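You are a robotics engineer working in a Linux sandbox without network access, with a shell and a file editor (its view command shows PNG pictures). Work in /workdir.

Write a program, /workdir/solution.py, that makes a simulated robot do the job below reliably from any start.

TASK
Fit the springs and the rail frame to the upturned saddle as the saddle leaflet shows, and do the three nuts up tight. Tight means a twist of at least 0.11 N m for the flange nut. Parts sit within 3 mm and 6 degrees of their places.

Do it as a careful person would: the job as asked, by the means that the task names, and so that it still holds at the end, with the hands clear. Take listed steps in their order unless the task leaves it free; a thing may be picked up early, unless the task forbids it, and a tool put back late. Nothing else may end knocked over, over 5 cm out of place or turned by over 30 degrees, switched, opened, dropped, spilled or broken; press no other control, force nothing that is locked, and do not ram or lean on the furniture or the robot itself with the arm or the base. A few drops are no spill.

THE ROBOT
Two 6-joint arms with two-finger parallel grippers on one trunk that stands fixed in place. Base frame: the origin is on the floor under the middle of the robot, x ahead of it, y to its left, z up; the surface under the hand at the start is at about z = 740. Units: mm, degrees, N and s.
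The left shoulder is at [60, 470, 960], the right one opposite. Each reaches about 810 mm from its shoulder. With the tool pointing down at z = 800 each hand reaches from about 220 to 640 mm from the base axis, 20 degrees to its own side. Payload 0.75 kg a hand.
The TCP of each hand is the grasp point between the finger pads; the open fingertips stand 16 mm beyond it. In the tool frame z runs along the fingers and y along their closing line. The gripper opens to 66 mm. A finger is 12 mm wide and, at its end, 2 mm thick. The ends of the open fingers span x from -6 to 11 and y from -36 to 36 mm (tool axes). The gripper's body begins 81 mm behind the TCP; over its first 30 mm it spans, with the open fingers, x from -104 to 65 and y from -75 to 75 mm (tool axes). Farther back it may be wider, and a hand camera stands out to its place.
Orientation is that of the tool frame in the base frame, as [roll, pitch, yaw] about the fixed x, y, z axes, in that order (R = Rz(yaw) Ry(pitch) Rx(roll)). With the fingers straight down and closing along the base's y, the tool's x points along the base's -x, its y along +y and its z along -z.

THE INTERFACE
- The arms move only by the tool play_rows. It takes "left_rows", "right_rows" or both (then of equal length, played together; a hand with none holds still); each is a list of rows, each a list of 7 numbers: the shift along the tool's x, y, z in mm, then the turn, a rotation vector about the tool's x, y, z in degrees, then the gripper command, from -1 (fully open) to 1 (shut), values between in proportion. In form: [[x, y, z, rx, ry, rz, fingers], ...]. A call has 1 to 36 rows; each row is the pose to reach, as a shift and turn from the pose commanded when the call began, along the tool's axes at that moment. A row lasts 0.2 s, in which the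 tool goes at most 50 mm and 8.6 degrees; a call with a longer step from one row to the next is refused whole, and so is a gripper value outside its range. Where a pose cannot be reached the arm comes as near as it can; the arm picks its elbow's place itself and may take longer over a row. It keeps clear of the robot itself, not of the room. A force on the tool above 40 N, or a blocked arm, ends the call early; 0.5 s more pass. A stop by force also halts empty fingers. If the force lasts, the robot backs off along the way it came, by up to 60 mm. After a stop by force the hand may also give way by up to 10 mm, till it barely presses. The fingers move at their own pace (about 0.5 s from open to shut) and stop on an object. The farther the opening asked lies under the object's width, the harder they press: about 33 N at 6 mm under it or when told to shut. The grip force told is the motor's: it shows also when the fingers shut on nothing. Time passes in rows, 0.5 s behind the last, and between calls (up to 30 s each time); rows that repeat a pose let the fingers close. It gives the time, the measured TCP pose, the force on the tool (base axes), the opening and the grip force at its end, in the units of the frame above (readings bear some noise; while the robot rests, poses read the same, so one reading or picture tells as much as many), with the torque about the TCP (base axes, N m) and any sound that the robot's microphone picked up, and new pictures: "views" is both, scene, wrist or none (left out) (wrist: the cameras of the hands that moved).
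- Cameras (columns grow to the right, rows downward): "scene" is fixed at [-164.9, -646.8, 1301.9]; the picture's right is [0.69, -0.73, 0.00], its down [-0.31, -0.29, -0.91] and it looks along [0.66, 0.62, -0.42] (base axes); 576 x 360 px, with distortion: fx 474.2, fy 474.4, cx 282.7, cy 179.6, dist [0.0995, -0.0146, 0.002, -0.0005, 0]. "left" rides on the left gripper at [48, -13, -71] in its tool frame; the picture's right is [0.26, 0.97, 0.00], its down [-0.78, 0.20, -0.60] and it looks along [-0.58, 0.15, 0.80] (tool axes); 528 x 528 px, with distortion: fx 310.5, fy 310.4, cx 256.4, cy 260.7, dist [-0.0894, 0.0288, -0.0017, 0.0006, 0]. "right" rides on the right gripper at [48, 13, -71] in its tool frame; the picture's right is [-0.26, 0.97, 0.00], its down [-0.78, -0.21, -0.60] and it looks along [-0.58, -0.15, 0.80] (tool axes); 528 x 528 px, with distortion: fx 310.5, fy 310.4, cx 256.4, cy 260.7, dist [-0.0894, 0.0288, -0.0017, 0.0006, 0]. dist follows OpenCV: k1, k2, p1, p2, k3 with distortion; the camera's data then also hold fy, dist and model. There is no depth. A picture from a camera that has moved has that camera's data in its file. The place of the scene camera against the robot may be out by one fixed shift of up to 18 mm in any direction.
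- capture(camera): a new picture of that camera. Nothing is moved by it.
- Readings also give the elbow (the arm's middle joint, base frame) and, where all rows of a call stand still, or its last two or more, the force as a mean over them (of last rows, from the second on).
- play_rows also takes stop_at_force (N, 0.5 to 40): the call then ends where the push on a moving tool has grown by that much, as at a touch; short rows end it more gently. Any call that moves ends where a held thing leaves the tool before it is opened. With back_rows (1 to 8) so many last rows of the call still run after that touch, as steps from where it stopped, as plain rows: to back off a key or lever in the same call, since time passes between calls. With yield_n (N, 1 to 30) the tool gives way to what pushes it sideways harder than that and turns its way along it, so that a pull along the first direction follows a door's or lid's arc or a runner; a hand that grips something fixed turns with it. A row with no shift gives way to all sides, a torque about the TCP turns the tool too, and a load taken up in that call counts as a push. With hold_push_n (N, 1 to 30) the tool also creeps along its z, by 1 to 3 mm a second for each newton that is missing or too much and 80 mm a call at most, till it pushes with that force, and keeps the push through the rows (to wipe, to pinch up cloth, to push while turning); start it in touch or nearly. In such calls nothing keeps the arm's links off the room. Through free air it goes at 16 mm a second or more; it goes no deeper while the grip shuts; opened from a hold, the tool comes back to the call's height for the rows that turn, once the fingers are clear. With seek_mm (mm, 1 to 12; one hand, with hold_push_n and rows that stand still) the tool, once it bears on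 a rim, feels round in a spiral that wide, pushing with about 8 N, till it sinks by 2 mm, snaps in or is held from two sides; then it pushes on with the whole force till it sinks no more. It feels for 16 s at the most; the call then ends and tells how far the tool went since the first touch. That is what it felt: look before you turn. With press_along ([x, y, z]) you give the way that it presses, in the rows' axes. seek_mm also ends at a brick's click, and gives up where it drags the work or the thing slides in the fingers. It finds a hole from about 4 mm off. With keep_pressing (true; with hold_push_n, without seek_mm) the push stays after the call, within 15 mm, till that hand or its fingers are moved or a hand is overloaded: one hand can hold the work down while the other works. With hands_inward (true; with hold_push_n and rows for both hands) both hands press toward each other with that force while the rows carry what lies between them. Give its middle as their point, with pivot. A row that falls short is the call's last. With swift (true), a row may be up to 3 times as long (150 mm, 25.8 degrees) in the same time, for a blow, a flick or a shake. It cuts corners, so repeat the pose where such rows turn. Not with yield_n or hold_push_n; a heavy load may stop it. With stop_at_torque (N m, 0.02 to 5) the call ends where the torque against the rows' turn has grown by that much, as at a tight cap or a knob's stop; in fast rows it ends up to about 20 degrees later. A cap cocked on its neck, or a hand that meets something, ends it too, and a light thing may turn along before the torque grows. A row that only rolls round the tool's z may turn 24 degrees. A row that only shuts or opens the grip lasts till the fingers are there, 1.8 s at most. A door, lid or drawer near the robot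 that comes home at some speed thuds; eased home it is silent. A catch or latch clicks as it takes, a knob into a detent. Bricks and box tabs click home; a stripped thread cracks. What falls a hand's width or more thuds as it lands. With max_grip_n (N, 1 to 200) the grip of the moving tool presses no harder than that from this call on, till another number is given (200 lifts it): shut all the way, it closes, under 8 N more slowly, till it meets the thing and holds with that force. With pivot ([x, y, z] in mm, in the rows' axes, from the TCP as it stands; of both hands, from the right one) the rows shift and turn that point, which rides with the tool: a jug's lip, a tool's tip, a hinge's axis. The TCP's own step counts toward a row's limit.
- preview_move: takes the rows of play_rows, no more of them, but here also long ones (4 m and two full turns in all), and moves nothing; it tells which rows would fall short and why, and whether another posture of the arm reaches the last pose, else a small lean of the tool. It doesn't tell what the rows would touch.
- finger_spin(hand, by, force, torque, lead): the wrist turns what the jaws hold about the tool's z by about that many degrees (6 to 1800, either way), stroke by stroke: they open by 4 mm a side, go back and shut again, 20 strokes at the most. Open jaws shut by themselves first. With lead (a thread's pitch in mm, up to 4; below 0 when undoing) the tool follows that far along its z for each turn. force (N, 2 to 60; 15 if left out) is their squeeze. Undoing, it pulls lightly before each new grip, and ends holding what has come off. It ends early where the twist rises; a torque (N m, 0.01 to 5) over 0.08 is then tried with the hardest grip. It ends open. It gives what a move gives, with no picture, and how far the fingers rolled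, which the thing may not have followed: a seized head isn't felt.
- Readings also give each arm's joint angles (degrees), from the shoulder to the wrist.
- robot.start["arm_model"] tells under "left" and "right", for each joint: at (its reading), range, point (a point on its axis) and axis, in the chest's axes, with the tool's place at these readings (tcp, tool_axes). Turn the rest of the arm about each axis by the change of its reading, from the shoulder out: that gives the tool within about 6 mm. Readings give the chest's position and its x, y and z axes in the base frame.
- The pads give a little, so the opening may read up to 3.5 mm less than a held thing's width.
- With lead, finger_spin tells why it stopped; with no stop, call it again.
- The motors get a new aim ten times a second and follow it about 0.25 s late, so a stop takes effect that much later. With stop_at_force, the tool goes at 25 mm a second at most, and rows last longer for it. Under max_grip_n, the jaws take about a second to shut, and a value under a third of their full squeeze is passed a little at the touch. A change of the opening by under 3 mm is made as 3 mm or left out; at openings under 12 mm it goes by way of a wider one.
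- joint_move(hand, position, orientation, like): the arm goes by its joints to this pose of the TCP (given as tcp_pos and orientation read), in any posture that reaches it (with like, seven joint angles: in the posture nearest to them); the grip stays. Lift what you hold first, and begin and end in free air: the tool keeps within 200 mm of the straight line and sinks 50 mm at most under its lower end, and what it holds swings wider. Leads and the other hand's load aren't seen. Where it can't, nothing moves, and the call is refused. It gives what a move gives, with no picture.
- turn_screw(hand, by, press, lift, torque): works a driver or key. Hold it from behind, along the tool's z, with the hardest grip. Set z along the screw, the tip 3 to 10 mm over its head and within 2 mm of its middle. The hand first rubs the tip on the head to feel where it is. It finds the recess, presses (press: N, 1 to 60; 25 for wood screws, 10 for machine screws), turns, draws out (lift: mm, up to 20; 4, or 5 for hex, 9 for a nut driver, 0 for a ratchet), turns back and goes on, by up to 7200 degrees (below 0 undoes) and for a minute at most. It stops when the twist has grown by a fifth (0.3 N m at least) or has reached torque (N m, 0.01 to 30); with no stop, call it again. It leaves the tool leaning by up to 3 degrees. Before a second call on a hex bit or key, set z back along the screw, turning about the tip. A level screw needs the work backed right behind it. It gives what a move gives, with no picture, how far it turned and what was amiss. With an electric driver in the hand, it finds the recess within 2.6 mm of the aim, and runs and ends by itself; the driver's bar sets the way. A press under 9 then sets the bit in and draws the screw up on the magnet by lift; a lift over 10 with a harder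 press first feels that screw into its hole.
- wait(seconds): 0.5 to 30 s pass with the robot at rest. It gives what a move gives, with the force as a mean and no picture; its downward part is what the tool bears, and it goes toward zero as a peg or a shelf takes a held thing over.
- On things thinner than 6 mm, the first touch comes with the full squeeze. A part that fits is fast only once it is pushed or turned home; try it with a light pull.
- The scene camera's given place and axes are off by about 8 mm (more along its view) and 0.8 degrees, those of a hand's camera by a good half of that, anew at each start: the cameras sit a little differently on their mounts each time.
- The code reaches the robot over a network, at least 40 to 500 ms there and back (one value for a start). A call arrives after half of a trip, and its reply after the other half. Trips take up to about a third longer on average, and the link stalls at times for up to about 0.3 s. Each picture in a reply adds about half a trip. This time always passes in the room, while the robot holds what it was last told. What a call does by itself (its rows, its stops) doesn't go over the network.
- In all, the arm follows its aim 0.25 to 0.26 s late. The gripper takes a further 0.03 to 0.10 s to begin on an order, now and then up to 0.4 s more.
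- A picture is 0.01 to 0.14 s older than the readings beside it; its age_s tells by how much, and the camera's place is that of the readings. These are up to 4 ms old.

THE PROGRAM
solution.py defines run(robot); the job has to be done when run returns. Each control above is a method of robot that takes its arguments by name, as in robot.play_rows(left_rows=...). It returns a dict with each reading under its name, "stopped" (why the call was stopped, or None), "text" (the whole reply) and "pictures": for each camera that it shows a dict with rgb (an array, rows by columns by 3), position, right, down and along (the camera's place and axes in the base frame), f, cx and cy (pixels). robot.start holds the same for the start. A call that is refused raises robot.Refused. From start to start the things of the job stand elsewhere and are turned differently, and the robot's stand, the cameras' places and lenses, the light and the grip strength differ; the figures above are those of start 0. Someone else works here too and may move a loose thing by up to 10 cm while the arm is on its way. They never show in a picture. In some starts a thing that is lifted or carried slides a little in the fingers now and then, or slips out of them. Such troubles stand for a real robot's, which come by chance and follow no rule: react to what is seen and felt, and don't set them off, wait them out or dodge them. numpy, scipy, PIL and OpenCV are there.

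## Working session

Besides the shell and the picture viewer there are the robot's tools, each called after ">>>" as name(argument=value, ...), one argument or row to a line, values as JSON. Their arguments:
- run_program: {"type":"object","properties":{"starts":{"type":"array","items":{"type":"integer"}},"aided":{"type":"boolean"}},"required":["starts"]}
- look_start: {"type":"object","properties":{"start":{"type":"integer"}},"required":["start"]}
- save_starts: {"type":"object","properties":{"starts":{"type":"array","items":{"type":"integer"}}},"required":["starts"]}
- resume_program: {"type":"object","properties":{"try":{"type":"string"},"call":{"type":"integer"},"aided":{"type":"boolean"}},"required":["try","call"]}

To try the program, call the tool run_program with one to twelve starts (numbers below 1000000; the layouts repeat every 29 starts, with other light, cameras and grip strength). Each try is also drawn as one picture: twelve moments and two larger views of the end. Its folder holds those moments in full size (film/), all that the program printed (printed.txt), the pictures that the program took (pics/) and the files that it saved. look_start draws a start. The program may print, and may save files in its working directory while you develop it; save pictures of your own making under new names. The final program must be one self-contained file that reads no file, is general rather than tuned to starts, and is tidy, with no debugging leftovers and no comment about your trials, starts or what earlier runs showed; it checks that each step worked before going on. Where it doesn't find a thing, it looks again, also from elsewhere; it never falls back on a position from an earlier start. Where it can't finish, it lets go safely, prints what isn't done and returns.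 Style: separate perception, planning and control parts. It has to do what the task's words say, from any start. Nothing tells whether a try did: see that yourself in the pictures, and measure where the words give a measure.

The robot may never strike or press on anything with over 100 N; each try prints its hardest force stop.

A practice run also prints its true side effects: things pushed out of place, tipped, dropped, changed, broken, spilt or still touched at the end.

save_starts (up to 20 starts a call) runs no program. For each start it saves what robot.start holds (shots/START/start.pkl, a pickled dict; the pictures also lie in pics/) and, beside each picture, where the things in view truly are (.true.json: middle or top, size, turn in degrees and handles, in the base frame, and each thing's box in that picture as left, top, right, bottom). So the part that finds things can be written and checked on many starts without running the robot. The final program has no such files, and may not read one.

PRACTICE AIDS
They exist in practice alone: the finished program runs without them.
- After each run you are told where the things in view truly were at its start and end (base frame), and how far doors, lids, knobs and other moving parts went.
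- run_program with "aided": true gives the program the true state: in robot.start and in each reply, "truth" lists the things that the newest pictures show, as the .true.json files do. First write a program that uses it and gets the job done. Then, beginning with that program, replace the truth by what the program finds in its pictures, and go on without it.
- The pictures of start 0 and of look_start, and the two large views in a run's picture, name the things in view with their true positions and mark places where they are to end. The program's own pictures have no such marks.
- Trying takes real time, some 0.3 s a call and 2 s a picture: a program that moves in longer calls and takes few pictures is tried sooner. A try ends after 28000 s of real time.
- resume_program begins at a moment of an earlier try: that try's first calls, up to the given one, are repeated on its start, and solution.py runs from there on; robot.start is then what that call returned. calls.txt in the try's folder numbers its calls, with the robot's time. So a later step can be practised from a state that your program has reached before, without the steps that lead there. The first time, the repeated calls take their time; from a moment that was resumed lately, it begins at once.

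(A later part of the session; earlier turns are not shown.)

```bash
cd /workdir && cat src/30_picture.py src/40_kit.py
```

```text
class Body:
    """Solids that move as one. Its pose is None while its place is unknown."""

    def __init__(self, solids, where=None):
        self.solids, self.pose = solids, where

    def outline(self, eye):
        local = carry(inverse(self.pose), eye)
        pieces = [solid.outline(local) for solid in self.solids]
        looks = np.repeat([solid.look for solid in self.solids], [len(points) for points, _ in pieces])
        points, normals = (np.concatenate(column) for column in zip(*pieces))
        return carry(self.pose, points), normals @ self.pose[:3, :3].T, looks

    def strikes(self, eye, rays):
        local, turned = carry(inverse(self.pose), eye), rays @ self.pose[:3, :3]
        return [(solid.look, solid.strike(local, turned)) for solid in self.solids]

    def surface(self):
        points, radii = (np.concatenate(column) for column in zip(*(solid.surface() for solid in self.solids)))
        return carry(self.pose, points), radii

    def at(self, where):
        return Body(self.solids, where)


# ======================================================================================
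# Perception: pictures, their edges, and poses fitted to the edges
# ======================================================================================


class Picture:
    """A hand camera's picture. Its pose (x right, y down, z along the view) is set from outside."""

    def __init__(self, data):
        self.size = np.array(np.shape(data["rgb"])[1::-1])
        self.focal = np.array([data["f"], data.get("fy", data["f"])], float)
        self.centre = np.array([data["cx"], data["cy"]], float)
        self.dist = np.array(data.get("dist", np.zeros(5)), float)
        self.pose = np.eye(4)
        self.free = np.ones(self.size[::-1], bool)      # where the fingers are not
        self.wood, self.evidence = 0.4, {}              # the warmth of the board in it; layers made from that
        red, green, blue = cv2.split(cv2.GaussianBlur(np.asarray(data["rgb"], np.float32), (0, 0), 0.6))
        self.bright, self.blue = (red + green) / 2 + 12, blue + 12

    @property
    def eye(self):
        return self.pose[:3, 3]

    @cached_property
    def warm(self):
        """High on brass, middling on wood and leather, low on iron and steel, in light and shade alike."""
        return np.log(self.bright / self.blue)

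    def coil_layers(self, width):
        """With gaps of that many pixels closed: the warmth, and the depth of the fine pattern."""
        brush = cv2.getStructuringElement(cv2.MORPH_ELLIPSE, (int(width) | 1,) * 2)
        level = np.log(self.bright + 12)
        pattern = cv2.morphologyEx(level, cv2.MORPH_CLOSE, brush) - cv2.morphologyEx(level, cv2.MORPH_OPEN, brush)
        return cv2.morphologyEx(self.warm, cv2.MORPH_OPEN, brush), pattern

    def project(self, points):
        """Pixels of points; points that are not well ahead of the lens land far outside."""
        local = (np.asarray(points, float) - self.eye) @ self.pose[:3, :3]
        depth = np.maximum(local[..., 2], 1e-3)
        x, y = local[..., 0] / depth, local[..., 1] / depth
        r2 = x * x + y * y
        ahead = r2 < 2.6
        x, y, r2 = np.where(ahead, x, 0), np.where(ahead, y, 0), np.where(ahead, r2, 0)
        k1, k2, p1, p2, k3 = self.dist
        gain = 1 + r2 * (k1 + r2 * (k2 + r2 * k3))
        bent = np.stack([x * gain + 2 * p1 * x * y + p2 * (r2 + 2 * x * x),
                         y * gain + 2 * p2 * x * y + p1 * (r2 + 2 * y * y)], -1)
        return np.where(ahead[..., None], bent * self.focal + self.centre, -1e4)

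    def rays(self, pixels):
        matrix = np.array([[self.focal[0], 0, self.centre[0]], [0, self.focal[1], self.centre[1]], [0, 0, 1]])
        flat = cv2.undistortPointsIter(np.asarray(pixels, float).reshape(-1, 1, 2), matrix, self.dist,
                                       None, None, (cv2.TERM_CRITERIA_COUNT, 12, 0)).reshape(-1, 2)
        return unit(np.c_[flat, np.ones(len(flat))]) @ self.pose[:3, :3].T

    def framed(self, pixels, border=4):
        return np.all((pixels >= border) & (pixels < self.size - 1 - border), -1)

    def shows(self, pixels):
        column, row = np.moveaxis(np.clip(np.rint(pixels), 0, self.size - 1).astype(int), -1, 0)
        return self.framed(pixels) & self.free[row, column]

    @staticmethod
    def sample(layer, pixels):
        pixels = pixels.astype(np.float32)
        return cv2.remap(layer, pixels[..., 0], pixels[..., 1], cv2.INTER_LINEAR, borderMode=cv2.BORDER_REPLICATE)

    def edge_strength(self, pixels, looks, grain):
        """Along each row of pixels (half a grain apart, going outward): how much it looks like that edge."""
        def slope(layer, relative):
            values = self.sample(layer, pixels)
            return (values[:, 2:] - values[:, :-2]) / (cv2.blur(values, (21, 1))[:, 1:-1] + 8 if relative else 1)

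        def soft(layer):
            return cv2.GaussianBlur(layer, (0, 0), 0.7 * grain)

        rise = coil = wire = slope(self.bright, True)
        warming = rise - slope(self.blue, True)
        contrast = 0.3 * np.abs(rise)
        if np.any((looks == COIL) | (looks == WIRE)):
            warmth, pattern = self.coil_layers(np.clip(7 * grain, 7, 25))
            coil = 1.5 * slope(soft(warmth), False) - 0.4 * slope(soft(pattern), False)
            shine = np.log(self.sample(soft(self.blue), pixels) + 20)
            wire = 0.5 * (shine - cv2.blur(shine, (15, 1)))[:, 1:-1]
        return np.choose(looks[:, None], [rise, -rise, warming + 0.4 * rise + 0.5 * contrast,
                                          1.3 * warming + contrast * np.clip(1 + 40 * warming, 0, 1),
                                          -1.3 * warming + contrast * np.clip(1 - 40 * warming, 0, 1),
                                          coil, wire, np.abs(rise)])


class Edges:
    """Outline points in one picture, each with the edges found across it."""

    CANDIDATES, FAINTEST, CLEAR = 3, 0.02, 0.07

    def __init__(self, picture, points, normals, looks):
        self.picture, self.points, self.normals, self.looks = picture, points, normals, looks
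        self.pixels = picture.project(points)
        across = (picture.project(points + 0.05 * normals) - self.pixels) / 0.05
        scale, rough = np.maximum(np.linalg.norm(across, axis=1), 1e-3), (looks == COIL) | (looks == WIRE)
        self.grain = max(1.0, 0.9 * np.median(scale[rough])) if rough.any() else 1.0    # springs have no fine outline
        self.scale = scale / np.where(rough, self.grain, 1.0)
        self.across = across / self.scale[:, None]

    def search(self, reach):
        """The offsets of the strongest edges within reach (pixels), and the trust in each."""
        if not len(self.points):
            return np.zeros((2, 0, self.CANDIDATES))
        steps = np.arange(-2 * reach - 8, 2 * reach + 9) / 2
        strength = self.picture.edge_strength(self.pixels[:, None] + steps[:, None] * self.across[:, None],
                                              self.looks, self.grain)
        strength = cv2.GaussianBlur(strength, (5, 1), 1.0)[:, 6:-6]
        before, here, after = strength[:, :-2], strength[:, 1:-1], strength[:, 2:]
        peaks = np.where((here >= before) & (here > after) & (here > self.FAINTEST), here, 0)
        places = steps[8:-8] + 0.25 * (after - before) / np.maximum(2 * here - before - after, 1e-9)
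        best = np.argsort(-peaks, axis=1)[:, :self.CANDIDATES]
        strengths = np.take_along_axis(peaks, best, 1)
        trust = np.minimum(strengths / self.CLEAR, 1) * np.sqrt(strengths / np.maximum(strengths[:, :1], 1e-6))
        return np.where(strengths > 0, np.take_along_axis(places, best, 1), 1e3), trust

    def slopes(self, centre):
        """Pixels that the outline moves per mm of shift and per degree of turn about centre."""
        return self.scale[:, None] * np.c_[self.normals, np.radians(np.cross(self.points - centre, self.normals))]


def clear_edges(picture, bodies, others):
    """The bodies' outlines where they are in the picture, unhidden and not inside their own body."""
    outlines = [body.outline(picture.eye) for body in bodies]
    owners = np.repeat(np.arange(len(bodies)), [len(outline[0]) for outline in outlines])
    points, normals, looks = (np.concatenate(column) for column in zip(*outlines))
    keep = np.flatnonzero(picture.shows(picture.project(points)))
    depth = np.linalg.norm(points[keep] - picture.eye, axis=1)
    beside = points[keep] + normals[keep] * (0.7 + 2.0 * depth / picture.focal[0])[:, None]
    rays, clear = unit(beside - picture.eye), np.ones(len(keep), bool)
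    for index, body in enumerate(list(bodies) + list(others)):
        for look, struck in body.strikes(picture.eye, rays):
            alike = (looks[keep] == look) & (look != LIGHT) & ((owners[keep] == index) | (look == COIL))
            behind = (struck > depth - 0.5) | ((looks[keep] == WIRE) & (owners[keep] == index))
            clear &= behind & ~(alike & np.isfinite(struck))
    keep = keep[clear]
    return Edges(picture, points[keep], normals[keep], looks[keep])


class Fit:
    """The pose near `start` whose outlines lie best on edges.

    sight(pose) gives pairs of Edges and their slopes; the columns of `spread` are one-sigma twists.
    share: the part of the outline that lies on an edge; count: its points; covariance: of the twist.
    """

    GUESSES, POINT_WEIGHT = 500, 0.7

    def __init__(self, sight, start, spread):
        self.sight, self.start, self.spread = sight, start, spread
        self.steps, self.information = np.zeros(spread.shape[1]), np.eye(spread.shape[1])
        self.share, self.count = 0.0, 0
        reach = self._look(None)
        if reach > 5:
            self._search(reach)
            self._look(5)
        for tolerances in ((3.0, 2.0, 1.5), (1.2, 1.0, 1.0)):
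            if self.count:
                self.steps = self._descend(self.steps, tolerances)
                self._look(4)
        if self.count:
            self.steps = self._descend(self.steps, (1.0, 1.0))
            self.share = float(np.mean(self._match(self.steps[None], 1.5)[1]))
        self.pose = nudged(start, spread @ self.steps)
        self.covariance = spread @ np.linalg.inv(self.information) @ spread.T
        self.support = self.share * self.count

    def _look(self, reach):
        self.origin = self.steps
        views = self.sight(nudged(self.start, self.spread @ self.steps))
        self.slopes = np.concatenate([slopes for _, slopes in views]) @ self.spread
        self.count = len(self.slopes)
        if not self.count:
            return 0
        reach = reach or int(np.clip(2.5 * np.percentile(np.linalg.norm(self.slopes, axis=1), 85) + 1, 4, 40))
        self.offsets, self.trust = np.concatenate([edges.search(reach) for edges, _ in views], 1)
        return reach

    def _match(self, steps, tolerance, every=1):
        misses = self.offsets[::every] - ((steps - self.origin) @ self.slopes[::every].T)[..., None]
        weights = self.trust[::every] / (1 + (misses / tolerance) ** 2) ** 2
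        best = np.argmax(weights, -1)[..., None]
        return np.take_along_axis(misses, best, -1)[..., 0], np.take_along_axis(weights, best, -1)[..., 0]

    def _descend(self, steps, tolerances):
        for tolerance in tolerances:
            misses, weights = (row[0] for row in self._match(steps[None], tolerance))
            weights = weights * self.POINT_WEIGHT / tolerance ** 2
            self.information = np.eye(len(steps)) + self.slopes.T @ (self.slopes * weights[:, None])
            steps = steps + np.linalg.solve(self.information, self.slopes.T @ (weights * misses) - steps)
        return steps

    def _search(self, reach):
        guesses = np.random.default_rng(0).normal(0, 1.15, (self.GUESSES, len(self.steps)))
        guesses[0] = 0
        wide = 1.5 + reach / 6
        scores = self._match(guesses, wide, 1 + self.count // 250)[1].sum(1)
        tolerances = np.geomspace(wide, 1.5, 7)
        ends = np.array([self._descend(guess, tolerances) for guess in guesses[np.argsort(-scores)[:8]]])
        self.steps = ends[np.argmax(self._match(ends, 2.0)[1].sum(1) - 0.5 * np.sum(ends ** 2, 1))]


def fit_body(body, pictures, others, spread):
    def sight(where):
        views = [clear_edges(picture, [body.at(where)], others) for picture in pictures]
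        return [(edges, edges.slopes(where[:3, 3])) for edges in views]

    return Fit(sight, body.pose, spread)


def fit_camera(picture, landmarks, others, spread):
    def sight(where):
        picture.pose = where
        edges = clear_edges(picture, landmarks, others(where))
        return [(edges, -edges.slopes(picture.eye))]

    start = picture.pose
    fit = Fit(sight, start, spread)
    picture.pose = start
    return fit


# ======================================================================================
# The kit. Places are in the board's frame: its origin is the middle of its top, y runs
# from the saddle's nose to its rear
# ======================================================================================

TABLE_Z, BOARD_THICKNESS = 740.0, 9.0
BOARD_HALF = np.array([150.0, 370.0])
SADDLE_ON_BOARD = flat_pose(-25, 4, 0)
STUD_TIPS = np.array([(-60, 76, 112.2), (60, 76, 112.2), (0, -94.1, 82.0)])     # in the saddle's frame
PLATE_TOP = 23.2
PLATE = mirrored([(0, 67.9), (60.1, 49.9), (82, 55.8), (86.1, 82), (66, 104), (0, 113.9)])
RIM = [(0, -126.5), (11, -123.5), (18.2, -115), (21, -102), (22.4, -81), (25.2, -59), (31.2, -35.4), (43.1, -10),
       (57, 7.3), (78.4, 28.4), (92, 48), (97.2, 66.5), (94.1, 88), (80, 107.8), (59.6, 118.8), (34.3, 124.9),
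       (0, 127.3)]
FRAME_ON_POSTS = flat_pose(-40, -241, 35.5)
FRAME_EYES = np.array([(-60, 76, 0), (60, 76, 0), (0, -94.1, -26.6)])
TUBE = np.array([0, -7.1, 25.1])
NUT_FLATS = 13.0


def saddle_body():
    solids = [Skirt(RIM, 28.1, 2.5), Prism(PLATE, 21.2, PLATE_TOP, IRON),
              Prism(box(-15, 15, -114.1, -72.2), 21.5, 22.7, IRON), Disc(0, -94.1, 7, 23, 30, STEEL, edges=())]
    solids += [Disc(x, y, 2.65, 24.2, 24.7, BRASS) for x, y in mirrored([(0, 103.8), (28, 99.8), (10, -110.1)])]
    solids += [Disc(x, y, 4, 30, z - 18, STEEL, edges=()) for x, y, z in STUD_TIPS]
    solids += [Disc(x, y, 4, z - 18, z, STEEL, rounding=0.8, edges=("top", "flank")) for x, y, z in STUD_TIPS]
    return Body(solids, SADDLE_ON_BOARD)


def board_body():
    x, y = BOARD_HALF
    solids = [Prism(box(-x, x, -y, y), -BOARD_THICKNESS, 0, LIGHT, edges=("top",), step=5)]
    solids += [Disc(x - 25, y + 5, 7.3, 0, 24.5, LIGHT, rounding=1.0, edges=("top",))
               for x, y in mirrored([(108.5, 57), (61.8, 130), (38.6, -59.3), (0, -139.8)])]
    solids += [Disc(x, y, 8, 0, z, DARK, edges=("flank",)) for x, y, z in carry(FRAME_ON_POSTS, FRAME_EYES)]
    return Body(solids, np.eye(4))


def frame_solids():
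    bends = np.array([(56.5, 63.6, 1.2), (46.4, 47.3, 2.8), (21.1, 23.7, 2.7), (21.1, -36.4, 2.2),
                      (9.6, -67.4, -23.8), (3.5, -87.7, -22.6)])
    solids = [Rod(a * (side, 1, 1), b * (side, 1, 1), 3.0, IRON) for side in (-1, 1) for a, b in zip(bends, bends[1:])]
    solids += [Disc(x, y, radius, z, z + 3, IRON, bore=5.5, rounding=0.5, edges=("rim", "bore"))
               for (x, y, z), radius in zip(FRAME_EYES, (11.1, 11.1, 13.1))]
    solids += [Prism(box(x, x + 10.5, -18.7, 4.1), -2, 12.4, STEEL, rounding=1.0) for x in (-24.2, 13.7)]
    return solids + [Disc(0, TUBE[1], 14.4, -4, TUBE[2], STEEL, bore=11.3, rounding=0.4, edges=("top",))]


def hexagon(flats):
    return circle(6)[:, :2] * flats / np.sqrt(3)


def ring_probes(radius, heights, count=10):
    return np.concatenate([circle(count) * radius + z * Z_AXIS for z in heights])


class Kind:
    """A sort of part. Its own frame has z up, as it is fitted.

    period: the yaw after which it looks the same (0: round); evidence: the picture layer that shows it;
    inside and outside: points where that layer should and should not show something.
    """

    def __init__(self, name, solids, period, evidence, inside, outside):
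        self.name, self.solids, self.period = name, solids, period
        self.evidence, self.inside, self.outside = evidence, np.array(inside, float), np.array(outside, float)
        points, radii = Body(solids, np.eye(4)).surface()
        self.height = float(np.max(points[:, 2] + radii))
        self.radius = float(np.max(np.linalg.norm(points[:, :2], axis=1) + radii))


def cup_kind(name, flange_z, spigot_z):
    solids = [Disc(0, 0, 21, flange_z, flange_z + 3.4, IRON, bore=4.5, rounding=0.5),
              Disc(0, 0, 14, spigot_z, spigot_z + 5.6, IRON, bore=4.5, rounding=1.0)]
    return Kind(name, solids, 0, "plain grey", np.r_[ring_probes(17, [4]), ring_probes(10, [6], 5)], ring_probes(27, [4]))


def spring_kind(name, radius, height):
    """Its outline is a little inside its true size, because the chrome mirrors the wood at its edges."""
    levels = np.linspace(4, height - 2, 4)
    solids = [Disc(0, 0, radius - 0.9, 1.5, height - 0.3, COIL, bore=radius - 4.5, rounding=2.0, edges=("rim", "flank")),
              EndCoils(radius - 2.5, 2, height - 2)]
    kind = Kind(name, solids, 0, "coil", ring_probes(radius - 3, levels, 8), ring_probes(radius + 7, levels, 8))
    kind.radius, kind.height = radius, height
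    return kind


def brace_kind():
    solids = [Disc(x, 0, 10.8, 0, 4, STEEL, bore=5.0, rounding=0.4, edges=("top",)) for x in (-60, 60)]
    solids.append(Prism(box(-53, 53, -8, 8), 0, 4, STEEL, rounding=0.4, edges=("top",)))
    line = np.linspace(-50, 50, 9)
    return Kind("cross brace", solids, 180, "plain grey",
                [(x, y, 4) for x in line for y in (-4, 4)] + [(x, y, 4) for x in (-61, 61) for y in (-8, 8)],
                [(x, y, 3) for x in line for y in (-14, 14)] + [(x, y, 3) for x in (-77, 77) for y in (-3, 0, 3)])


def frame_kind():
    solids = frame_solids()
    rails = np.concatenate([solid.line[2::5] for solid in solids if isinstance(solid, Rod)])
    eyes = np.concatenate([eye + circle(4) * 8.5 for eye in FRAME_EYES])
    beside = np.r_[rails + 10 * X_AXIS, rails - 10 * X_AXIS]
    beside = beside[np.linalg.norm(beside[:, None, :2] - np.r_[rails, [TUBE]][:, :2], axis=2).min(1) > 8]
    return Kind("rail frame", solids, 360, "grey", np.r_[rails, eyes, [(-19, -7, 12), (19, -7, 12)]], beside)


LOWER_CUP, UPPER_CUP = cup_kind("lower spring cup", 0, 3.4), cup_kind("upper spring cup", 5.6, 0)
LARGE_SPRING, NOSE_SPRING = spring_kind("large spring", 19.8, 60), spring_kind("nose spring", 11.8, 40)
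FRAME, BRACE = frame_kind(), brace_kind()
NUT = Kind("flange nut", [Disc(0, 0, 9, 0, 2, BRASS, bore=4, step=1.0),
                          Prism(hexagon(NUT_FLATS), 2, 11, BRASS, rounding=0.3, step=1.0)],
           60, "brass", ring_probes(5, [3, 9], 6), ring_probes(15, [6]))


class Part(Body):
    def __init__(self, kind, where):
        super().__init__(kind.solids, where)
        self.kind = kind
        self.pictures = []      # the latest ones that show it where it lies


# ======================================================================================
# The hand, in the tool's frame
# ======================================================================================

FULL_OPENING = 66.0
FINGERTIP = np.array([4.7, 0.0, 15.7])      # midway between the ends of the two fingers
MOUNTS = {"left": pose((48.2, -12.8, -71), turn((-31.16, -23.98, 72.43))),
          "right": pose((48.2, 12.8, -71), turn((-25.68, -33.36, 100.79)))}
FINGER_CORNERS = [np.array(corners, float) for corners in (      # y counts from the finger's tip outward
    [(10.2, 0.2, 15.7), (-0.8, 0.1, 15.6), (10, 3, 15.7), (-0.8, 3, 15.6),
     (-26, 7, -53), (22, 5.5, -42), (20.5, 26, -40), (-24, 28, -53)],
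    [(x, y, z) for y in (5.5, 23.5)
     for x, z in ((22, -40), (27.5, -44), (29.5, -49), (28, -55), (21, -59), (21, -70), (-26, -70), (-26, -53))])]
FINGER_HULLS = [Hull(corners) for corners in FINGER_CORNERS]
FINGER_RIDGES = np.array([[(9.1, 0.23, 15.72), (0.3, 0.13, 15.6)], [(-1.2, 0.24, 14.4), (-19.8, 5.39, -37.2)],
                          [(9.6, 3.75, 12.6), (16.4, 17.67, -20.5)]])
HAND_CORNERS = [np.array([(x, y, z) for x in xs for y in ys for z in zs], float) for xs, ys, zs in (
    ((-104, 65), (-75, 75), (-81, -140)), ((28, 72), (-35, 35), (-66, -100)))]
HAND_HULLS = [Hull(corners) for corners in HAND_CORNERS]


def finger_frames(opening):
    """Maps from the tool's frame to each finger's."""
    return [(np.array([1, side, 1]), np.array([0, opening / 2, 0])) for side in (1, -1)]


def free_of_fingers(picture, mount, opening):
    """Where the picture is not covered by the fingers."""
    columns, rows = picture.size // 4
    grid = np.stack(np.meshgrid(np.arange(columns), np.arange(rows)), -1).reshape(-1, 2) * 4 + 1.5
    rays = picture.rays(grid) @ picture.pose[:3, :3] @ mount[:3, :3].T
    hidden = np.zeros(len(rays), bool)
    for mirror, shift in finger_frames(opening):
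        for hull in FINGER_HULLS:
            hidden |= hull.hides(mount[:3, 3] * mirror - shift, rays * mirror, 0.6)
    mask = cv2.resize(hidden.reshape(rows, columns).astype(np.uint8), tuple(picture.size), interpolation=cv2.INTER_NEAREST)
    return cv2.dilate(mask, np.ones((9, 9))) == 0


def fit_mount(side, views):
    """The camera's pose in the tool's frame, from pictures of the open fingers (with their openings)."""
    def sight(mount):
        pairs = []
        for picture, opening in views:
            picture = copy.copy(picture)
            picture.pose, outlines = mount, []
            for mirror, shift in finger_frames(opening):
                ridges = (FINGER_RIDGES + shift) * mirror
                for start, end in ridges:
                    line = along(start, end, 1.2)
                    outlines.append(grazing(line, unit(end - start), line - ridges.mean((0, 1)), picture.eye, 0))
            points, normals = (np.concatenate(column) for column in zip(*outlines))
            keep = picture.framed(picture.project(points))
            edges = Edges(picture, points[keep], normals[keep], np.full(keep.sum(), IRON))
            pairs.append((edges, -edges.slopes(picture.eye)))
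        return pairs

    return Fit(sight, MOUNTS[side], np.diag([3, 3, 3, 0.3, 0.3, 0.3]))
```

```bash
cd /workdir && cat src/50_kinematics.py src/60_scene.py src/70_planning.py src/80_arm.py
```

```text
# ======================================================================================
# The arm as a linkage, and how far it truly is from where its motors read
# ======================================================================================


def spin(axis, angle):
    cos, sin = np.cos(np.radians(angle)), np.sin(np.radians(angle))
    a, b = (axis + 1) % 3, (axis + 2) % 3
    matrix = np.eye(3)
    matrix[a, a], matrix[a, b], matrix[b, a], matrix[b, b] = cos, -sin, sin, cos
    return matrix


def read_pose(reply, side):
    angles = Rotation.from_euler("xyz", reply[side + "_orientation"], degrees=True)
    return pose(reply[side + "_tcp_pos"], angles.as_matrix())


class Linkage:
    """Joints: waist, shoulder, elbow, forearm roll, wrist pitch and tool roll; all zero is stretched out."""

    AXES, LISTED = (2, 1, 1, 0, 1, 0), [0, 1, 3, 4, 5, 6]
    TOOL = np.array([[0, 0, 1], [0, 1, 0], [-1, 0, 0]], float)

    def __init__(self, start, side):
        model = start["arm_model"][side]
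        chest = pose(start["chest position"], np.array(start["chest axes"], float).T)
        points, tcp = carry(chest, model["point"])[self.LISTED], carry(chest, model["tcp"])
        self.shoulder = points[1]
        upper, fore, hand = (length(a - b) for a, b in ((points[2], points[1]), (points[4], points[2]),
                                                        (tcp, points[4])))
        self.links = (0.0, upper, fore, 0.0, hand, 0.0)
        joints = self.solve(read_pose(start, side))
        axes = np.array(model["axis"], float)[self.LISTED] @ chest[:3, :3].T
        signs = np.sign(np.sum(axes * self.chain(joints)[2], 1))
        travel = np.array(model["range"], float)[self.LISTED] - np.array(model["at"])[self.LISTED, None]
        self.low, self.high = np.sort(joints[:, None] + signs[:, None] * travel, 1).T

    def chain(self, joints):
        """The tool's pose, and a point and the direction of each joint's axis."""
        rotation, place, points, axes = np.eye(3), self.shoulder, [], []
        for axis, angle, link in zip(self.AXES, joints, self.links):
            points.append(place)
            axes.append(rotation[:, axis])
            rotation = rotation @ spin(axis, angle)
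            place = place + link * rotation[:, 0]
        return pose(place, rotation @ self.TOOL), np.array(points), np.array(axes)

    def tool(self, joints):
        return self.chain(joints)[0]

    def solve(self, tool):
        """The joints for a pose; beyond reach the elbow is straight."""
        _, upper, fore, _, hand, _ = self.links
        wrist = tool[:3, 3] - hand * tool[:3, 2] - self.shoulder
        elbow = np.arccos(np.clip((wrist @ wrist - upper ** 2 - fore ** 2) / (2 * upper * fore), -1, 1))
        lift = np.arctan2(wrist[2], length(wrist[:2])) + np.arctan2(fore * np.sin(elbow), upper + fore * np.cos(elbow))
        waist, shoulder, elbow = bearing(wrist), -np.degrees(lift), np.degrees(elbow)
        rest = (spin(2, waist) @ spin(1, shoulder + elbow)).T @ tool[:3, :3] @ self.TOOL.T
        return np.r_[waist, shoulder, elbow, np.degrees([np.arctan2(rest[1, 0], -rest[2, 0]),
                                                         np.arccos(np.clip(rest[0, 0], -1, 1)),
                                                         np.arctan2(rest[0, 1], rest[0, 2])])]


class ArmErrors:
    """A Kalman filter from motor readings to the camera's true pose on the board.

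    Its states: each joint's fixed offset, each joint's wandering offset, a twist of the arm's base
    and a twist of the camera's mount.
    """

    OFFSET, WANDER, BASE, MOUNT = (slice(6 * k, 6 * k + 6) for k in range(4))
    OFFSET_SIGMA = np.array([1.5, 1.0, 1.0, 3.0, 2.5, 3.0])
    WANDER_SIGMA = np.array([0.12, 0.15, 0.2, 0.3, 0.3, 0.3])
    BASE_SIGMA = np.array([15.0, 15.0, 3.0, 0.1, 0.1, 2.0])
    MOUNT_SIGMA = np.array([3.0, 3.0, 3.0, 0.4, 0.4, 0.4])
    PICTURE_SIGMA = np.array([0.05, 0.05, 0.05, 0.02, 0.02, 0.02])

    def __init__(self, linkage, mount, base):
        self.linkage, self.mount, self.base = linkage, mount, base
        self.offset, self.wander = np.zeros(6), np.zeros(6)
        self.covariance = np.diag(np.r_[self.OFFSET_SIGMA, self.WANDER_SIGMA, self.BASE_SIGMA, self.MOUNT_SIGMA] ** 2)

    def camera(self, joints):
        return self.base @ self.linkage.tool(joints + self.offset + self.wander) @ self.mount

    def joints_for(self, camera):
        return self.linkage.solve(inverse(self.base) @ camera @ inverse(self.mount)) - self.offset - self.wander

    def moved(self, change):
        """A move makes the wandering offsets less sure; what they were is kept for the short run."""
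        way = length(change[:3]) + 0.3 * length(change[3:])
        kept = np.exp(-way / 60 - 0.02 - 0.04 * np.minimum(np.abs(change) / 0.3, 1))
        self.wander = self.wander * kept
        fade = np.ones(24)
        fade[self.WANDER] = kept
        self.covariance *= np.outer(fade, fade)
        self.covariance[self.WANDER, self.WANDER] += np.diag((1 - kept ** 2) * self.WANDER_SIGMA ** 2)

    def doubt_base(self, shift, angle):
        self.covariance[self.BASE, self.BASE] += np.diag([shift, shift, 0, 0, 0, angle]) ** 2

    def _slopes(self, joints):
        tool, points, axes = self.linkage.chain(joints + self.offset + self.wander)
        tool, points, axes = self.base @ tool, carry(self.base, points), axes @ self.base[:3, :3].T
        eye = carry(tool, self.mount[:3, 3])
        by_joint = np.c_[np.radians(np.cross(axes, eye - points)), axes].T
        by_base = np.eye(6)
        by_base[:3, 3:] = np.radians(np.cross(np.eye(3), eye)).T
        return np.c_[by_joint, by_joint, by_base, np.kron(np.eye(2), tool[:3, :3])]

    def spread(self, joints):
        slopes = self._slopes(joints)
        return np.linalg.cholesky(slopes @ self.covariance @ slopes.T + np.diag(self.PICTURE_SIGMA ** 2))

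    def learn(self, joints, fit):
        prior = fit.spread @ fit.spread.T
        gain = self.covariance @ self._slopes(joints).T @ np.linalg.inv(prior)
        step = gain @ fit.spread @ fit.steps
        self.covariance = self.covariance - gain @ (prior - fit.covariance) @ gain.T
        self.offset, self.wander = self.offset + step[self.OFFSET], self.wander + step[self.WANDER]
        self.base = nudged(np.eye(4), step[self.BASE]) @ self.base
        self.mount = nudged(self.mount, step[self.MOUNT])
        rest = twist_between(self.camera(joints), fit.pose)
        self.base = shifted(self.base, rest[:3])


# ======================================================================================
# Perception: finding the saddle and the parts, and keeping track of them
# ======================================================================================


def evidence_layer(picture, name):
    """From 0 to 1, how much each pixel looks like grey metal, a spring's coils or brass."""
    if name not in picture.evidence:
        if name == "brass":
            layer = (picture.warm - picture.wood - 0.08) / 0.2
        elif name == "grey":
            layer = (picture.wood - picture.warm - 0.06) / 0.14
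        else:
            warmth, pattern = picture.coil_layers(7)
            busy = np.clip((cv2.blur(pattern, (5, 5)) - 0.08) / 0.12, 0, 1)
            grey = np.clip((picture.wood - warmth - 0.06) / 0.14, 0, 1)
            layer = grey * (busy if name == "coil" else 1 - 0.6 * busy)
        picture.evidence[name] = np.clip(layer, 0, 1).astype(np.float32)
    return picture.evidence[name]


class Map:
    """What some pictures show over a rectangle of the board's plane, level by level."""

    CELL, LEVEL, MARGIN = 2.0, 3.0, 56

    def __init__(self, pictures, low, high):
        self.pictures, self.low, self.levels = pictures, np.asarray(low, float), {}
        self.shape = np.ceil(np.subtract(high, low) / self.CELL).astype(int)
        cells = np.stack(np.meshgrid(*(np.arange(-self.MARGIN, n + self.MARGIN) for n in self.shape), indexing="ij"), -1)
        self.grid = self.low + self.CELL * cells

    def level(self, name, z):
        key = name, round(z / self.LEVEL)
        if key not in self.levels:
            points = np.dstack([self.grid, np.full(self.grid.shape[:2], key[1] * self.LEVEL)])
            total, weight = np.zeros((2, *points.shape[:2]), np.float32)
            for picture in self.pictures:
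                pixels = picture.project(points)
                nearness = picture.shows(pixels) * (200 / np.linalg.norm(points - picture.eye, axis=-1)) ** 2
                total += nearness * picture.sample(evidence_layer(picture, name), pixels)
                weight += nearness
            self.levels[key] = total / np.maximum(weight, 1e-6), (weight > 0).astype(np.float32)
        return self.levels[key]

    def _mean(self, name, probes):
        total, seen = np.zeros((2, *self.shape), np.float32)
        for x, y, z in probes:
            i, j = np.clip(np.rint(np.array([x, y]) / self.CELL).astype(int) + self.MARGIN, 0, 2 * self.MARGIN)
            values, shown = self.level(name, z)
            total += values[i:i + self.shape[0], j:j + self.shape[1]]
            seen += shown[i:i + self.shape[0], j:j + self.shape[1]]
        return total / np.maximum(seen, 0.75 * len(probes))

    def peaks(self, name, inside, outside, attitudes, count, apart):
        """The best poses, with their scores, among the attitudes shifted anywhere in the rectangle."""
        scores = np.array([self._mean(name, carry(attitude, inside)) - self._mean(name, carry(attitude, outside))
                           for attitude in attitudes])
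        which, best = scores.argmax(0), scores.max(0)
        places = self.grid[self.MARGIN:-self.MARGIN, self.MARGIN:-self.MARGIN]
        found = []
        for _ in range(count):
            cell = np.unravel_index(best.argmax(), best.shape)
            found.append((float(best[cell]), shifted(attitudes[which[cell]], np.r_[places[cell], 0])))
            best[np.linalg.norm(places - places[cell], axis=-1) < apart] = -1
        return found


def saddle_guesses(picture):
    """Poses of the saddle that would explain a picture whose own pose is as the motors read it."""
    plate = Prism(PLATE, 0, 0, IRON)
    grid = np.array([(x, y, PLATE_TOP) for x in range(-72, 73, 12) for y in range(62, 110, 9)], float)
    core = np.all([plate.covers(grid + shift) for shift in circle(6) * 4], 0)
    nose = [(x, y, PLATE_TOP) for x in (-11, 11) for y in (-104, -92, -79)]
    leather = [(x, y, PLATE_TOP) for x, y in mirrored([(0, 57), (20, 51), (40, 45), (60, 40), (0, 30), (0, 0), (0, -30),
                                                       (0, -60), (30, 120), (60, 115), (85, 98), (96, 70), (25, -90)])]
    picture.wood = float(np.median(picture.warm[picture.free]))
    seen = Map([picture], picture.eye[:2] - (120, 380), picture.eye[:2] + (380, 380))
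    attitudes = [flat_pose(0, 0, TABLE_Z + BOARD_THICKNESS, yaw) for yaw in np.arange(-30, 31, 3)]
    return seen.peaks("grey", np.r_[grid[core], nose], np.array(leather), attitudes, 6, 14)


class Scene:
    """What is known of the board, the saddle and the parts."""

    LOW, HIGH = -BOARD_HALF - (75, 60), BOARD_HALF + (45, 60)
    BARE_WOOD = np.array([(x, y, 0) for x in range(-140, 141, 14) for y in range(-360, 361, 14)
                          if abs(y) > 140 or abs(x + 25) > 65 + 0.5 * max(y + 20, 0)], float)

    def __init__(self):
        self.board, self.saddle = board_body(), saddle_body()
        self.loose, self.fitted = [], []

    def bodies(self, but=None):
        return [body for body in [self.board, self.saddle] + self.loose + self.fitted if body is not but]

    def judge_wood(self, picture, otherwise):
        pixels = picture.project(self.BARE_WOOD)
        pixels = pixels[picture.shows(pixels)]
        picture.wood = float(np.median(picture.sample(picture.warm, pixels[None]))) if len(pixels) > 25 else otherwise

    def locate_camera(self, picture, spread, held=lambda camera: []):
        springs = [part for part in self.loose + self.fitted if part.kind.evidence == "coil"]
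        marks = [body for body in self.bodies() if body not in springs]
        return fit_camera(picture, marks, lambda camera: springs + held(camera), spread)

    def refit(self, part, pictures, shift=2.0, rise=1.0, tilt=1.0, yaw=4.0):
        """The part's pose from pictures, near where it is thought to be."""
        spread = np.diag([shift, shift, rise, tilt, tilt, yaw if part.kind.period else 0.0])
        if abs(part.pose[2, 2]) < 0.5:
            spread[5, 5] = yaw
        middle = carry(part.pose, (0, 0, part.kind.height / 2)) - part.pose[:3, 3]
        spread[:3] += np.radians(np.cross(middle, spread[3:].T)).T
        return fit_body(part, pictures, self.bodies(but=part), spread)

    def candidates(self, kind, pictures, low, high, count):
        """Parts of that kind which the pictures show in a rectangle, the surest first."""
        seen, found = Map(pictures, low, high), []
        for attitudes in resting_attitudes(kind):
            for score, where in seen.peaks(kind.evidence, kind.inside, kind.outside, attitudes, count, kind.radius / 2 + 8):
                if score < 0.25:
                    break
                part = Part(kind, where)
                part.pictures = best_views(part, pictures)
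                for doubt in ((4.0, 4.0, 5.0, 20.0 if kind is NUT else 5.0), (1.5, 2.0, 3.0, 3.0)):
                    fit = self.refit(part, part.pictures, *doubt) if part.pictures else None
                    part.pose = fit.pose if fit else part.pose
                if fit and fit.count >= 25:
                    found.append((fit.share + 0.5 * score, fit.share, score, part))
        return sorted(found, key=lambda entry: -entry[0])


def resting_attitudes(kind):
    """Groups of poses, over the origin, in which a part of that kind may lie."""
    if kind is FRAME:
        nose_down = pose((0, 0, 14), turn(9.5 * X_AXIS))
        return [[flat_pose(0, 0, 0, yaw) @ nose_down for yaw in range(0, 360, 3)], [pose((0, 0, FRAME_ON_POSTS[2, 3]))]]
    if kind.evidence == "coil":
        on_side = pose((-kind.height / 2, 0, kind.radius - 3), turn(90 * Y_AXIS))
        return [[pose((0, 0, z)) for z in (0, -BOARD_THICKNESS)], [flat_pose(0, 0, 0, yaw) @ on_side for yaw in range(0, 180, 15)]]
    yaws = range(0, 180, 4) if kind is BRACE else [0]
    return [[flat_pose(0, 0, z, yaw) for yaw in yaws for z in (0, 7)]]


def best_views(part, pictures, count=3):
    """The pictures that show the most of a part, and largest."""
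    points = carry(part.pose, part.kind.inside)
    shares = [np.mean(picture.shows(picture.project(points))) for picture in pictures]
    worth = [share ** 2 / length(picture.eye - points.mean(0)) for share, picture in zip(shares, pictures)]
    return [pictures[k] for k in np.argsort(worth)[::-1][:count] if shares[k] > 0.45]


# ======================================================================================
# Planning: where the tool goes
# ======================================================================================

DOWN = np.diag([-1.0, 1.0, -1.0])
LEAST_ELBOW = 24.0


def tool_at(tip, yaw, pitch=0.0):
    """The tool with its fingertips at a point, pointing down and by `pitch` toward `yaw`."""
    rotation = spin(2, yaw) @ spin(1, -pitch) @ DOWN
    return pose(tip - rotation @ FINGERTIP, rotation)


def strain(arm, tool):
    """How awkward a pose is for an arm: 0 is easy, infinite out of reach."""
    joints = arm.joints_for(tool)
    room = np.minimum(joints - arm.linkage.low, arm.linkage.high - joints)
    if joints[2] < LEAST_ELBOW or joints[4] < 14 or room.min() < 4 or abs(joints[3]) > 110:
        return np.inf
    return (max(45 - joints[2], 0) / 20) ** 2 + (max(35 - joints[4], 0) / 15) ** 2 + (max(30 - room[5], 0) / 25) ** 2


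def outward(arm, point):
    return bearing(np.subtract(point, arm.shoulder))


def viewpoint(arm, point, distance, turn_by=0.0):
    """A pose from which the hand's camera sees the point well clear of the fingers."""
    def option(pitch):
        rotation = tool_at(np.zeros(3), outward(arm, point) + turn_by, pitch)[:3, :3]
        tool = pose(point - rotation @ (arm.mount[:3, 3] * (1, 0, 1) + distance * unit((-0.36, 0, 0.93))), rotation)
        return strain(arm, tool) + ((pitch + 5) / 20) ** 2, tool

    cost, tool = min((option(pitch) for pitch in range(-10, 46, 5)), key=lambda entry: entry[0])
    return tool if np.isfinite(cost) else None


def straight_path(arm, start, end):
    """Joint angles along a straight line of the fingertips. The wrist turns the way its joints allow."""
    first, last = arm.joints_for(start), arm.joints_for(end)
    tips = carry(start, FINGERTIP), carry(end, FINGERTIP)
    count = 2 + int(max(length(tips[1] - tips[0]) / 8, np.abs(last - first).max() / 2))
    twist = twist_between(start, end)
    path = []
    for share in np.linspace(0, 1, count):
        blend = first + share * (last - first)
        near = length(twist[3:]) < 20 and abs(last[5] - first[5]) < 90
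        rotation = turn(share * twist[3:]) @ start[:3, :3] if near else arm.tool_for(blend)[:3, :3]
        joints = arm.joints_for(pose(tips[0] + share * (tips[1] - tips[0]) - rotation @ FINGERTIP, rotation))
        usable = np.abs(joints - blend)[3:].max() < 45 and joints[2] > 12 and abs(joints[5]) < 174
        if not usable:
            return [first + share * (last - first) for share in np.linspace(0, 1, count)]
        path.append(joints)
    return path


def paced(linkage, path, step):
    """The path cut into rows of at most `step` mm, with a soft start and end."""
    tools = [linkage.tool(joints) for joints in path]
    twists = np.array([twist_between(a, b) for a, b in zip(tools, tools[1:])])
    costs = np.maximum(np.linalg.norm(twists[:, :3], axis=1) / step, np.linalg.norm(twists[:, 3:], axis=1) / 6.2)
    marks = np.r_[0, np.cumsum(costs + 1e-9)]
    speeds = next(speeds for speeds in (np.minimum(np.minimum(0.45 * np.arange(1, n + 1), 0.3 * np.arange(n, 0, -1)), 1)
                                        for n in itertools.count(1)) if speeds.sum() >= marks[-1])
    stops = np.cumsum(speeds) / speeds.sum() * marks[-1]
    return np.array([np.interp(stops, marks, column) for column in np.transpose(path)]).T


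# ======================================================================================
# Control: one arm
# ======================================================================================


class Setback(Exception):
    """A step did not go as planned."""


class Arm:
    """Moves an arm to true poses on the board, in spite of its friction and its false readings."""

    SAG = np.array([0.0, -0.45, 0.0, 0.0, -0.05, 0.0])          # aim minus angle, where a joint bears no friction
    FRICTION = np.array([0.14, 0.72, 0.45, 0.06, 0.24, 0.1])    # how far the aim must lead a moving joint

    def __init__(self, robot, side, scene):
        self.robot, self.side, self.scene = robot, side, scene
        self.linkage = Linkage(robot.start, side)
        self.mount, self.finger_views, self.wood = MOUNTS[side], [], 0.4
        self.errors = ArmErrors(self.linkage, self.mount, np.eye(4))
        self.joints = self.linkage.solve(read_pose(robot.start, side))
        self.sag, self.grip, self.held, self.hold = self.SAG.copy(), -1.0, None, None
        self.aim = self.joints + self.sag
        self._read(robot.start)

    # ---- poses

    @property
    def tool(self):
        return self.tool_for(self.joints)

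    @property
    def tip(self):
        return carry(self.tool, FINGERTIP)

    @property
    def shoulder(self):
        return carry(self.errors.base, self.linkage.shoulder)

    def tool_for(self, joints):
        return self.errors.camera(joints) @ inverse(self.mount)

    def joints_for(self, tool):
        return self.errors.joints_for(tool @ self.mount)

    # ---- calls

    def _read(self, reply):
        joints = self.linkage.solve(read_pose(reply, self.side))
        self.errors.moved(joints - self.joints)
        self.reply, self.joints = reply, joints
        self.opening = float(reply[self.side + "_opening"])

    def _play(self, aims, grips, **options):
        """Sends joint aims as rows. Tells whether all were played."""
        origin = inverse(self.linkage.tool(self.aim))
        steps = [origin @ self.linkage.tool(aim) for aim in aims]
        rows = [[*map(float, step[:3, 3]), *map(float, rotvec_of(step)), float(grip)]
                for step, grip in zip(steps, np.broadcast_to(grips, len(aims)))]
        reply = self.robot.play_rows(**{self.side + "_rows": rows}, **options)
        self._read(reply)
        whole = not reply["stopped"] and "out of reach" not in reply["text"]
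        self.aim = np.array(aims[-1]) if whole else self.joints.copy()
        return whole

    def jump(self, tool):
        """Goes by the joints through free air; after that the motors' aim is known exactly."""
        aim = self.joints_for(tool) + self.sag
        target = self.linkage.tool(aim)
        angles = Rotation.from_matrix(target[:3, :3]).as_euler("xyz", degrees=True)
        self._read(self.robot.joint_move(hand=self.side, position=target[:3, 3].tolist(), orientation=angles.tolist()))
        self.aim = aim

    def follow(self, path, step=30.0, look=False, learn=True, **options):
        """Follows joint angles, leading each joint by its friction, and then lets the friction go slack."""
        rows = paced(self.linkage, path, step)
        heading, mark, aims = np.zeros(6), self.joints, []
        for joints in rows:
            moving = np.abs(joints - mark) > 0.04
            heading, mark = np.where(moving, np.sign(joints - mark), heading), np.where(moving, joints, mark)
            aims.append(joints + self.sag + heading * self.FRICTION)
        arrival = aims[-1]
        aims += [arrival, arrival, rows[-1] + self.sag]
        pieces = np.array_split(aims, 1 + (len(aims) - 1) // (27 if np.ptp(rows[:, 5]) > 120 else 36))
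        for piece in pieces:
            views = {"views": "wrist"} if look and piece is pieces[-1] else {}
            if not self._play(piece, self.grip, **views, **options):
                return False
        if learn:
            lag = arrival - self.joints
            self.sag = np.where(heading != 0, lag - heading * self.FRICTION,
                                np.clip(self.sag, lag - self.FRICTION, lag + self.FRICTION))
        return True

    def go(self, *tools, **options):
        """Goes along straight lines through the poses."""
        stops = [self.tool, *tools]
        path = [joints for start, end in zip(stops, stops[1:]) for joints in straight_path(self, start, end)]
        if not self.follow(path, **options):
            raise Setback(f"the {self.side} arm was stopped on its way")
        return self.see() if options.get("look") else None

    def set_opening(self, opening, **options):
        self.grip = float(np.clip(1 - 2 * opening / FULL_OPENING, -1, 1))
        self._play([self.aim], self.grip, **options)

    # ---- seeing

    def picture(self):
        """The picture of the last reply, at the pose that the readings suggest."""
        picture = Picture(self.reply["pictures"][self.side])
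        if self.opening > 60 and self.held is None and len(self.finger_views) < 6:
            self.finger_views.append((picture, self.opening))
            self.mount = fit_mount(self.side, self.finger_views).pose
        picture.pose = self.errors.camera(self.joints)
        picture.free = free_of_fingers(picture, self.mount, self.opening)
        return picture

    def see(self):
        """The picture of the last reply, placed by what it shows of the board; None if that fails."""
        picture = self.picture()
        fit = self.scene.locate_camera(picture, self.errors.spread(self.joints), self._held_before)
        picture.placed = fit.share > 0.45 and fit.support > 25
        if picture.placed:
            self.errors.learn(self.joints, fit)
            picture.pose = fit.pose
        self.scene.judge_wood(picture, self.wood)
        self.wood = picture.wood
        return picture

    def _held_before(self, camera):
        return [self.held.at(camera @ inverse(self.mount) @ self.hold)] if self.held else []

    def look(self):
        self._play([self.aim], self.grip, views="wrist")
        return self.see()

    def find_board(self):
        """Looks for the saddle in the last picture, with no knowledge of where the board is."""
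        picture, best = self.picture(), None
        for _, saddle in saddle_guesses(picture):
            errors = ArmErrors(self.linkage, self.mount, self.scene.saddle.pose @ inverse(saddle))
            errors.doubt_base(10, 5)
            picture.pose = errors.camera(self.joints)
            fit = self.scene.locate_camera(picture, errors.spread(self.joints))
            if fit.share > 0.55 and fit.support > (best[0].support if best else 160):
                best = fit, errors
        if best:
            self.errors = best[1]
            self.errors.learn(self.joints, best[0])
        return best is not None
```

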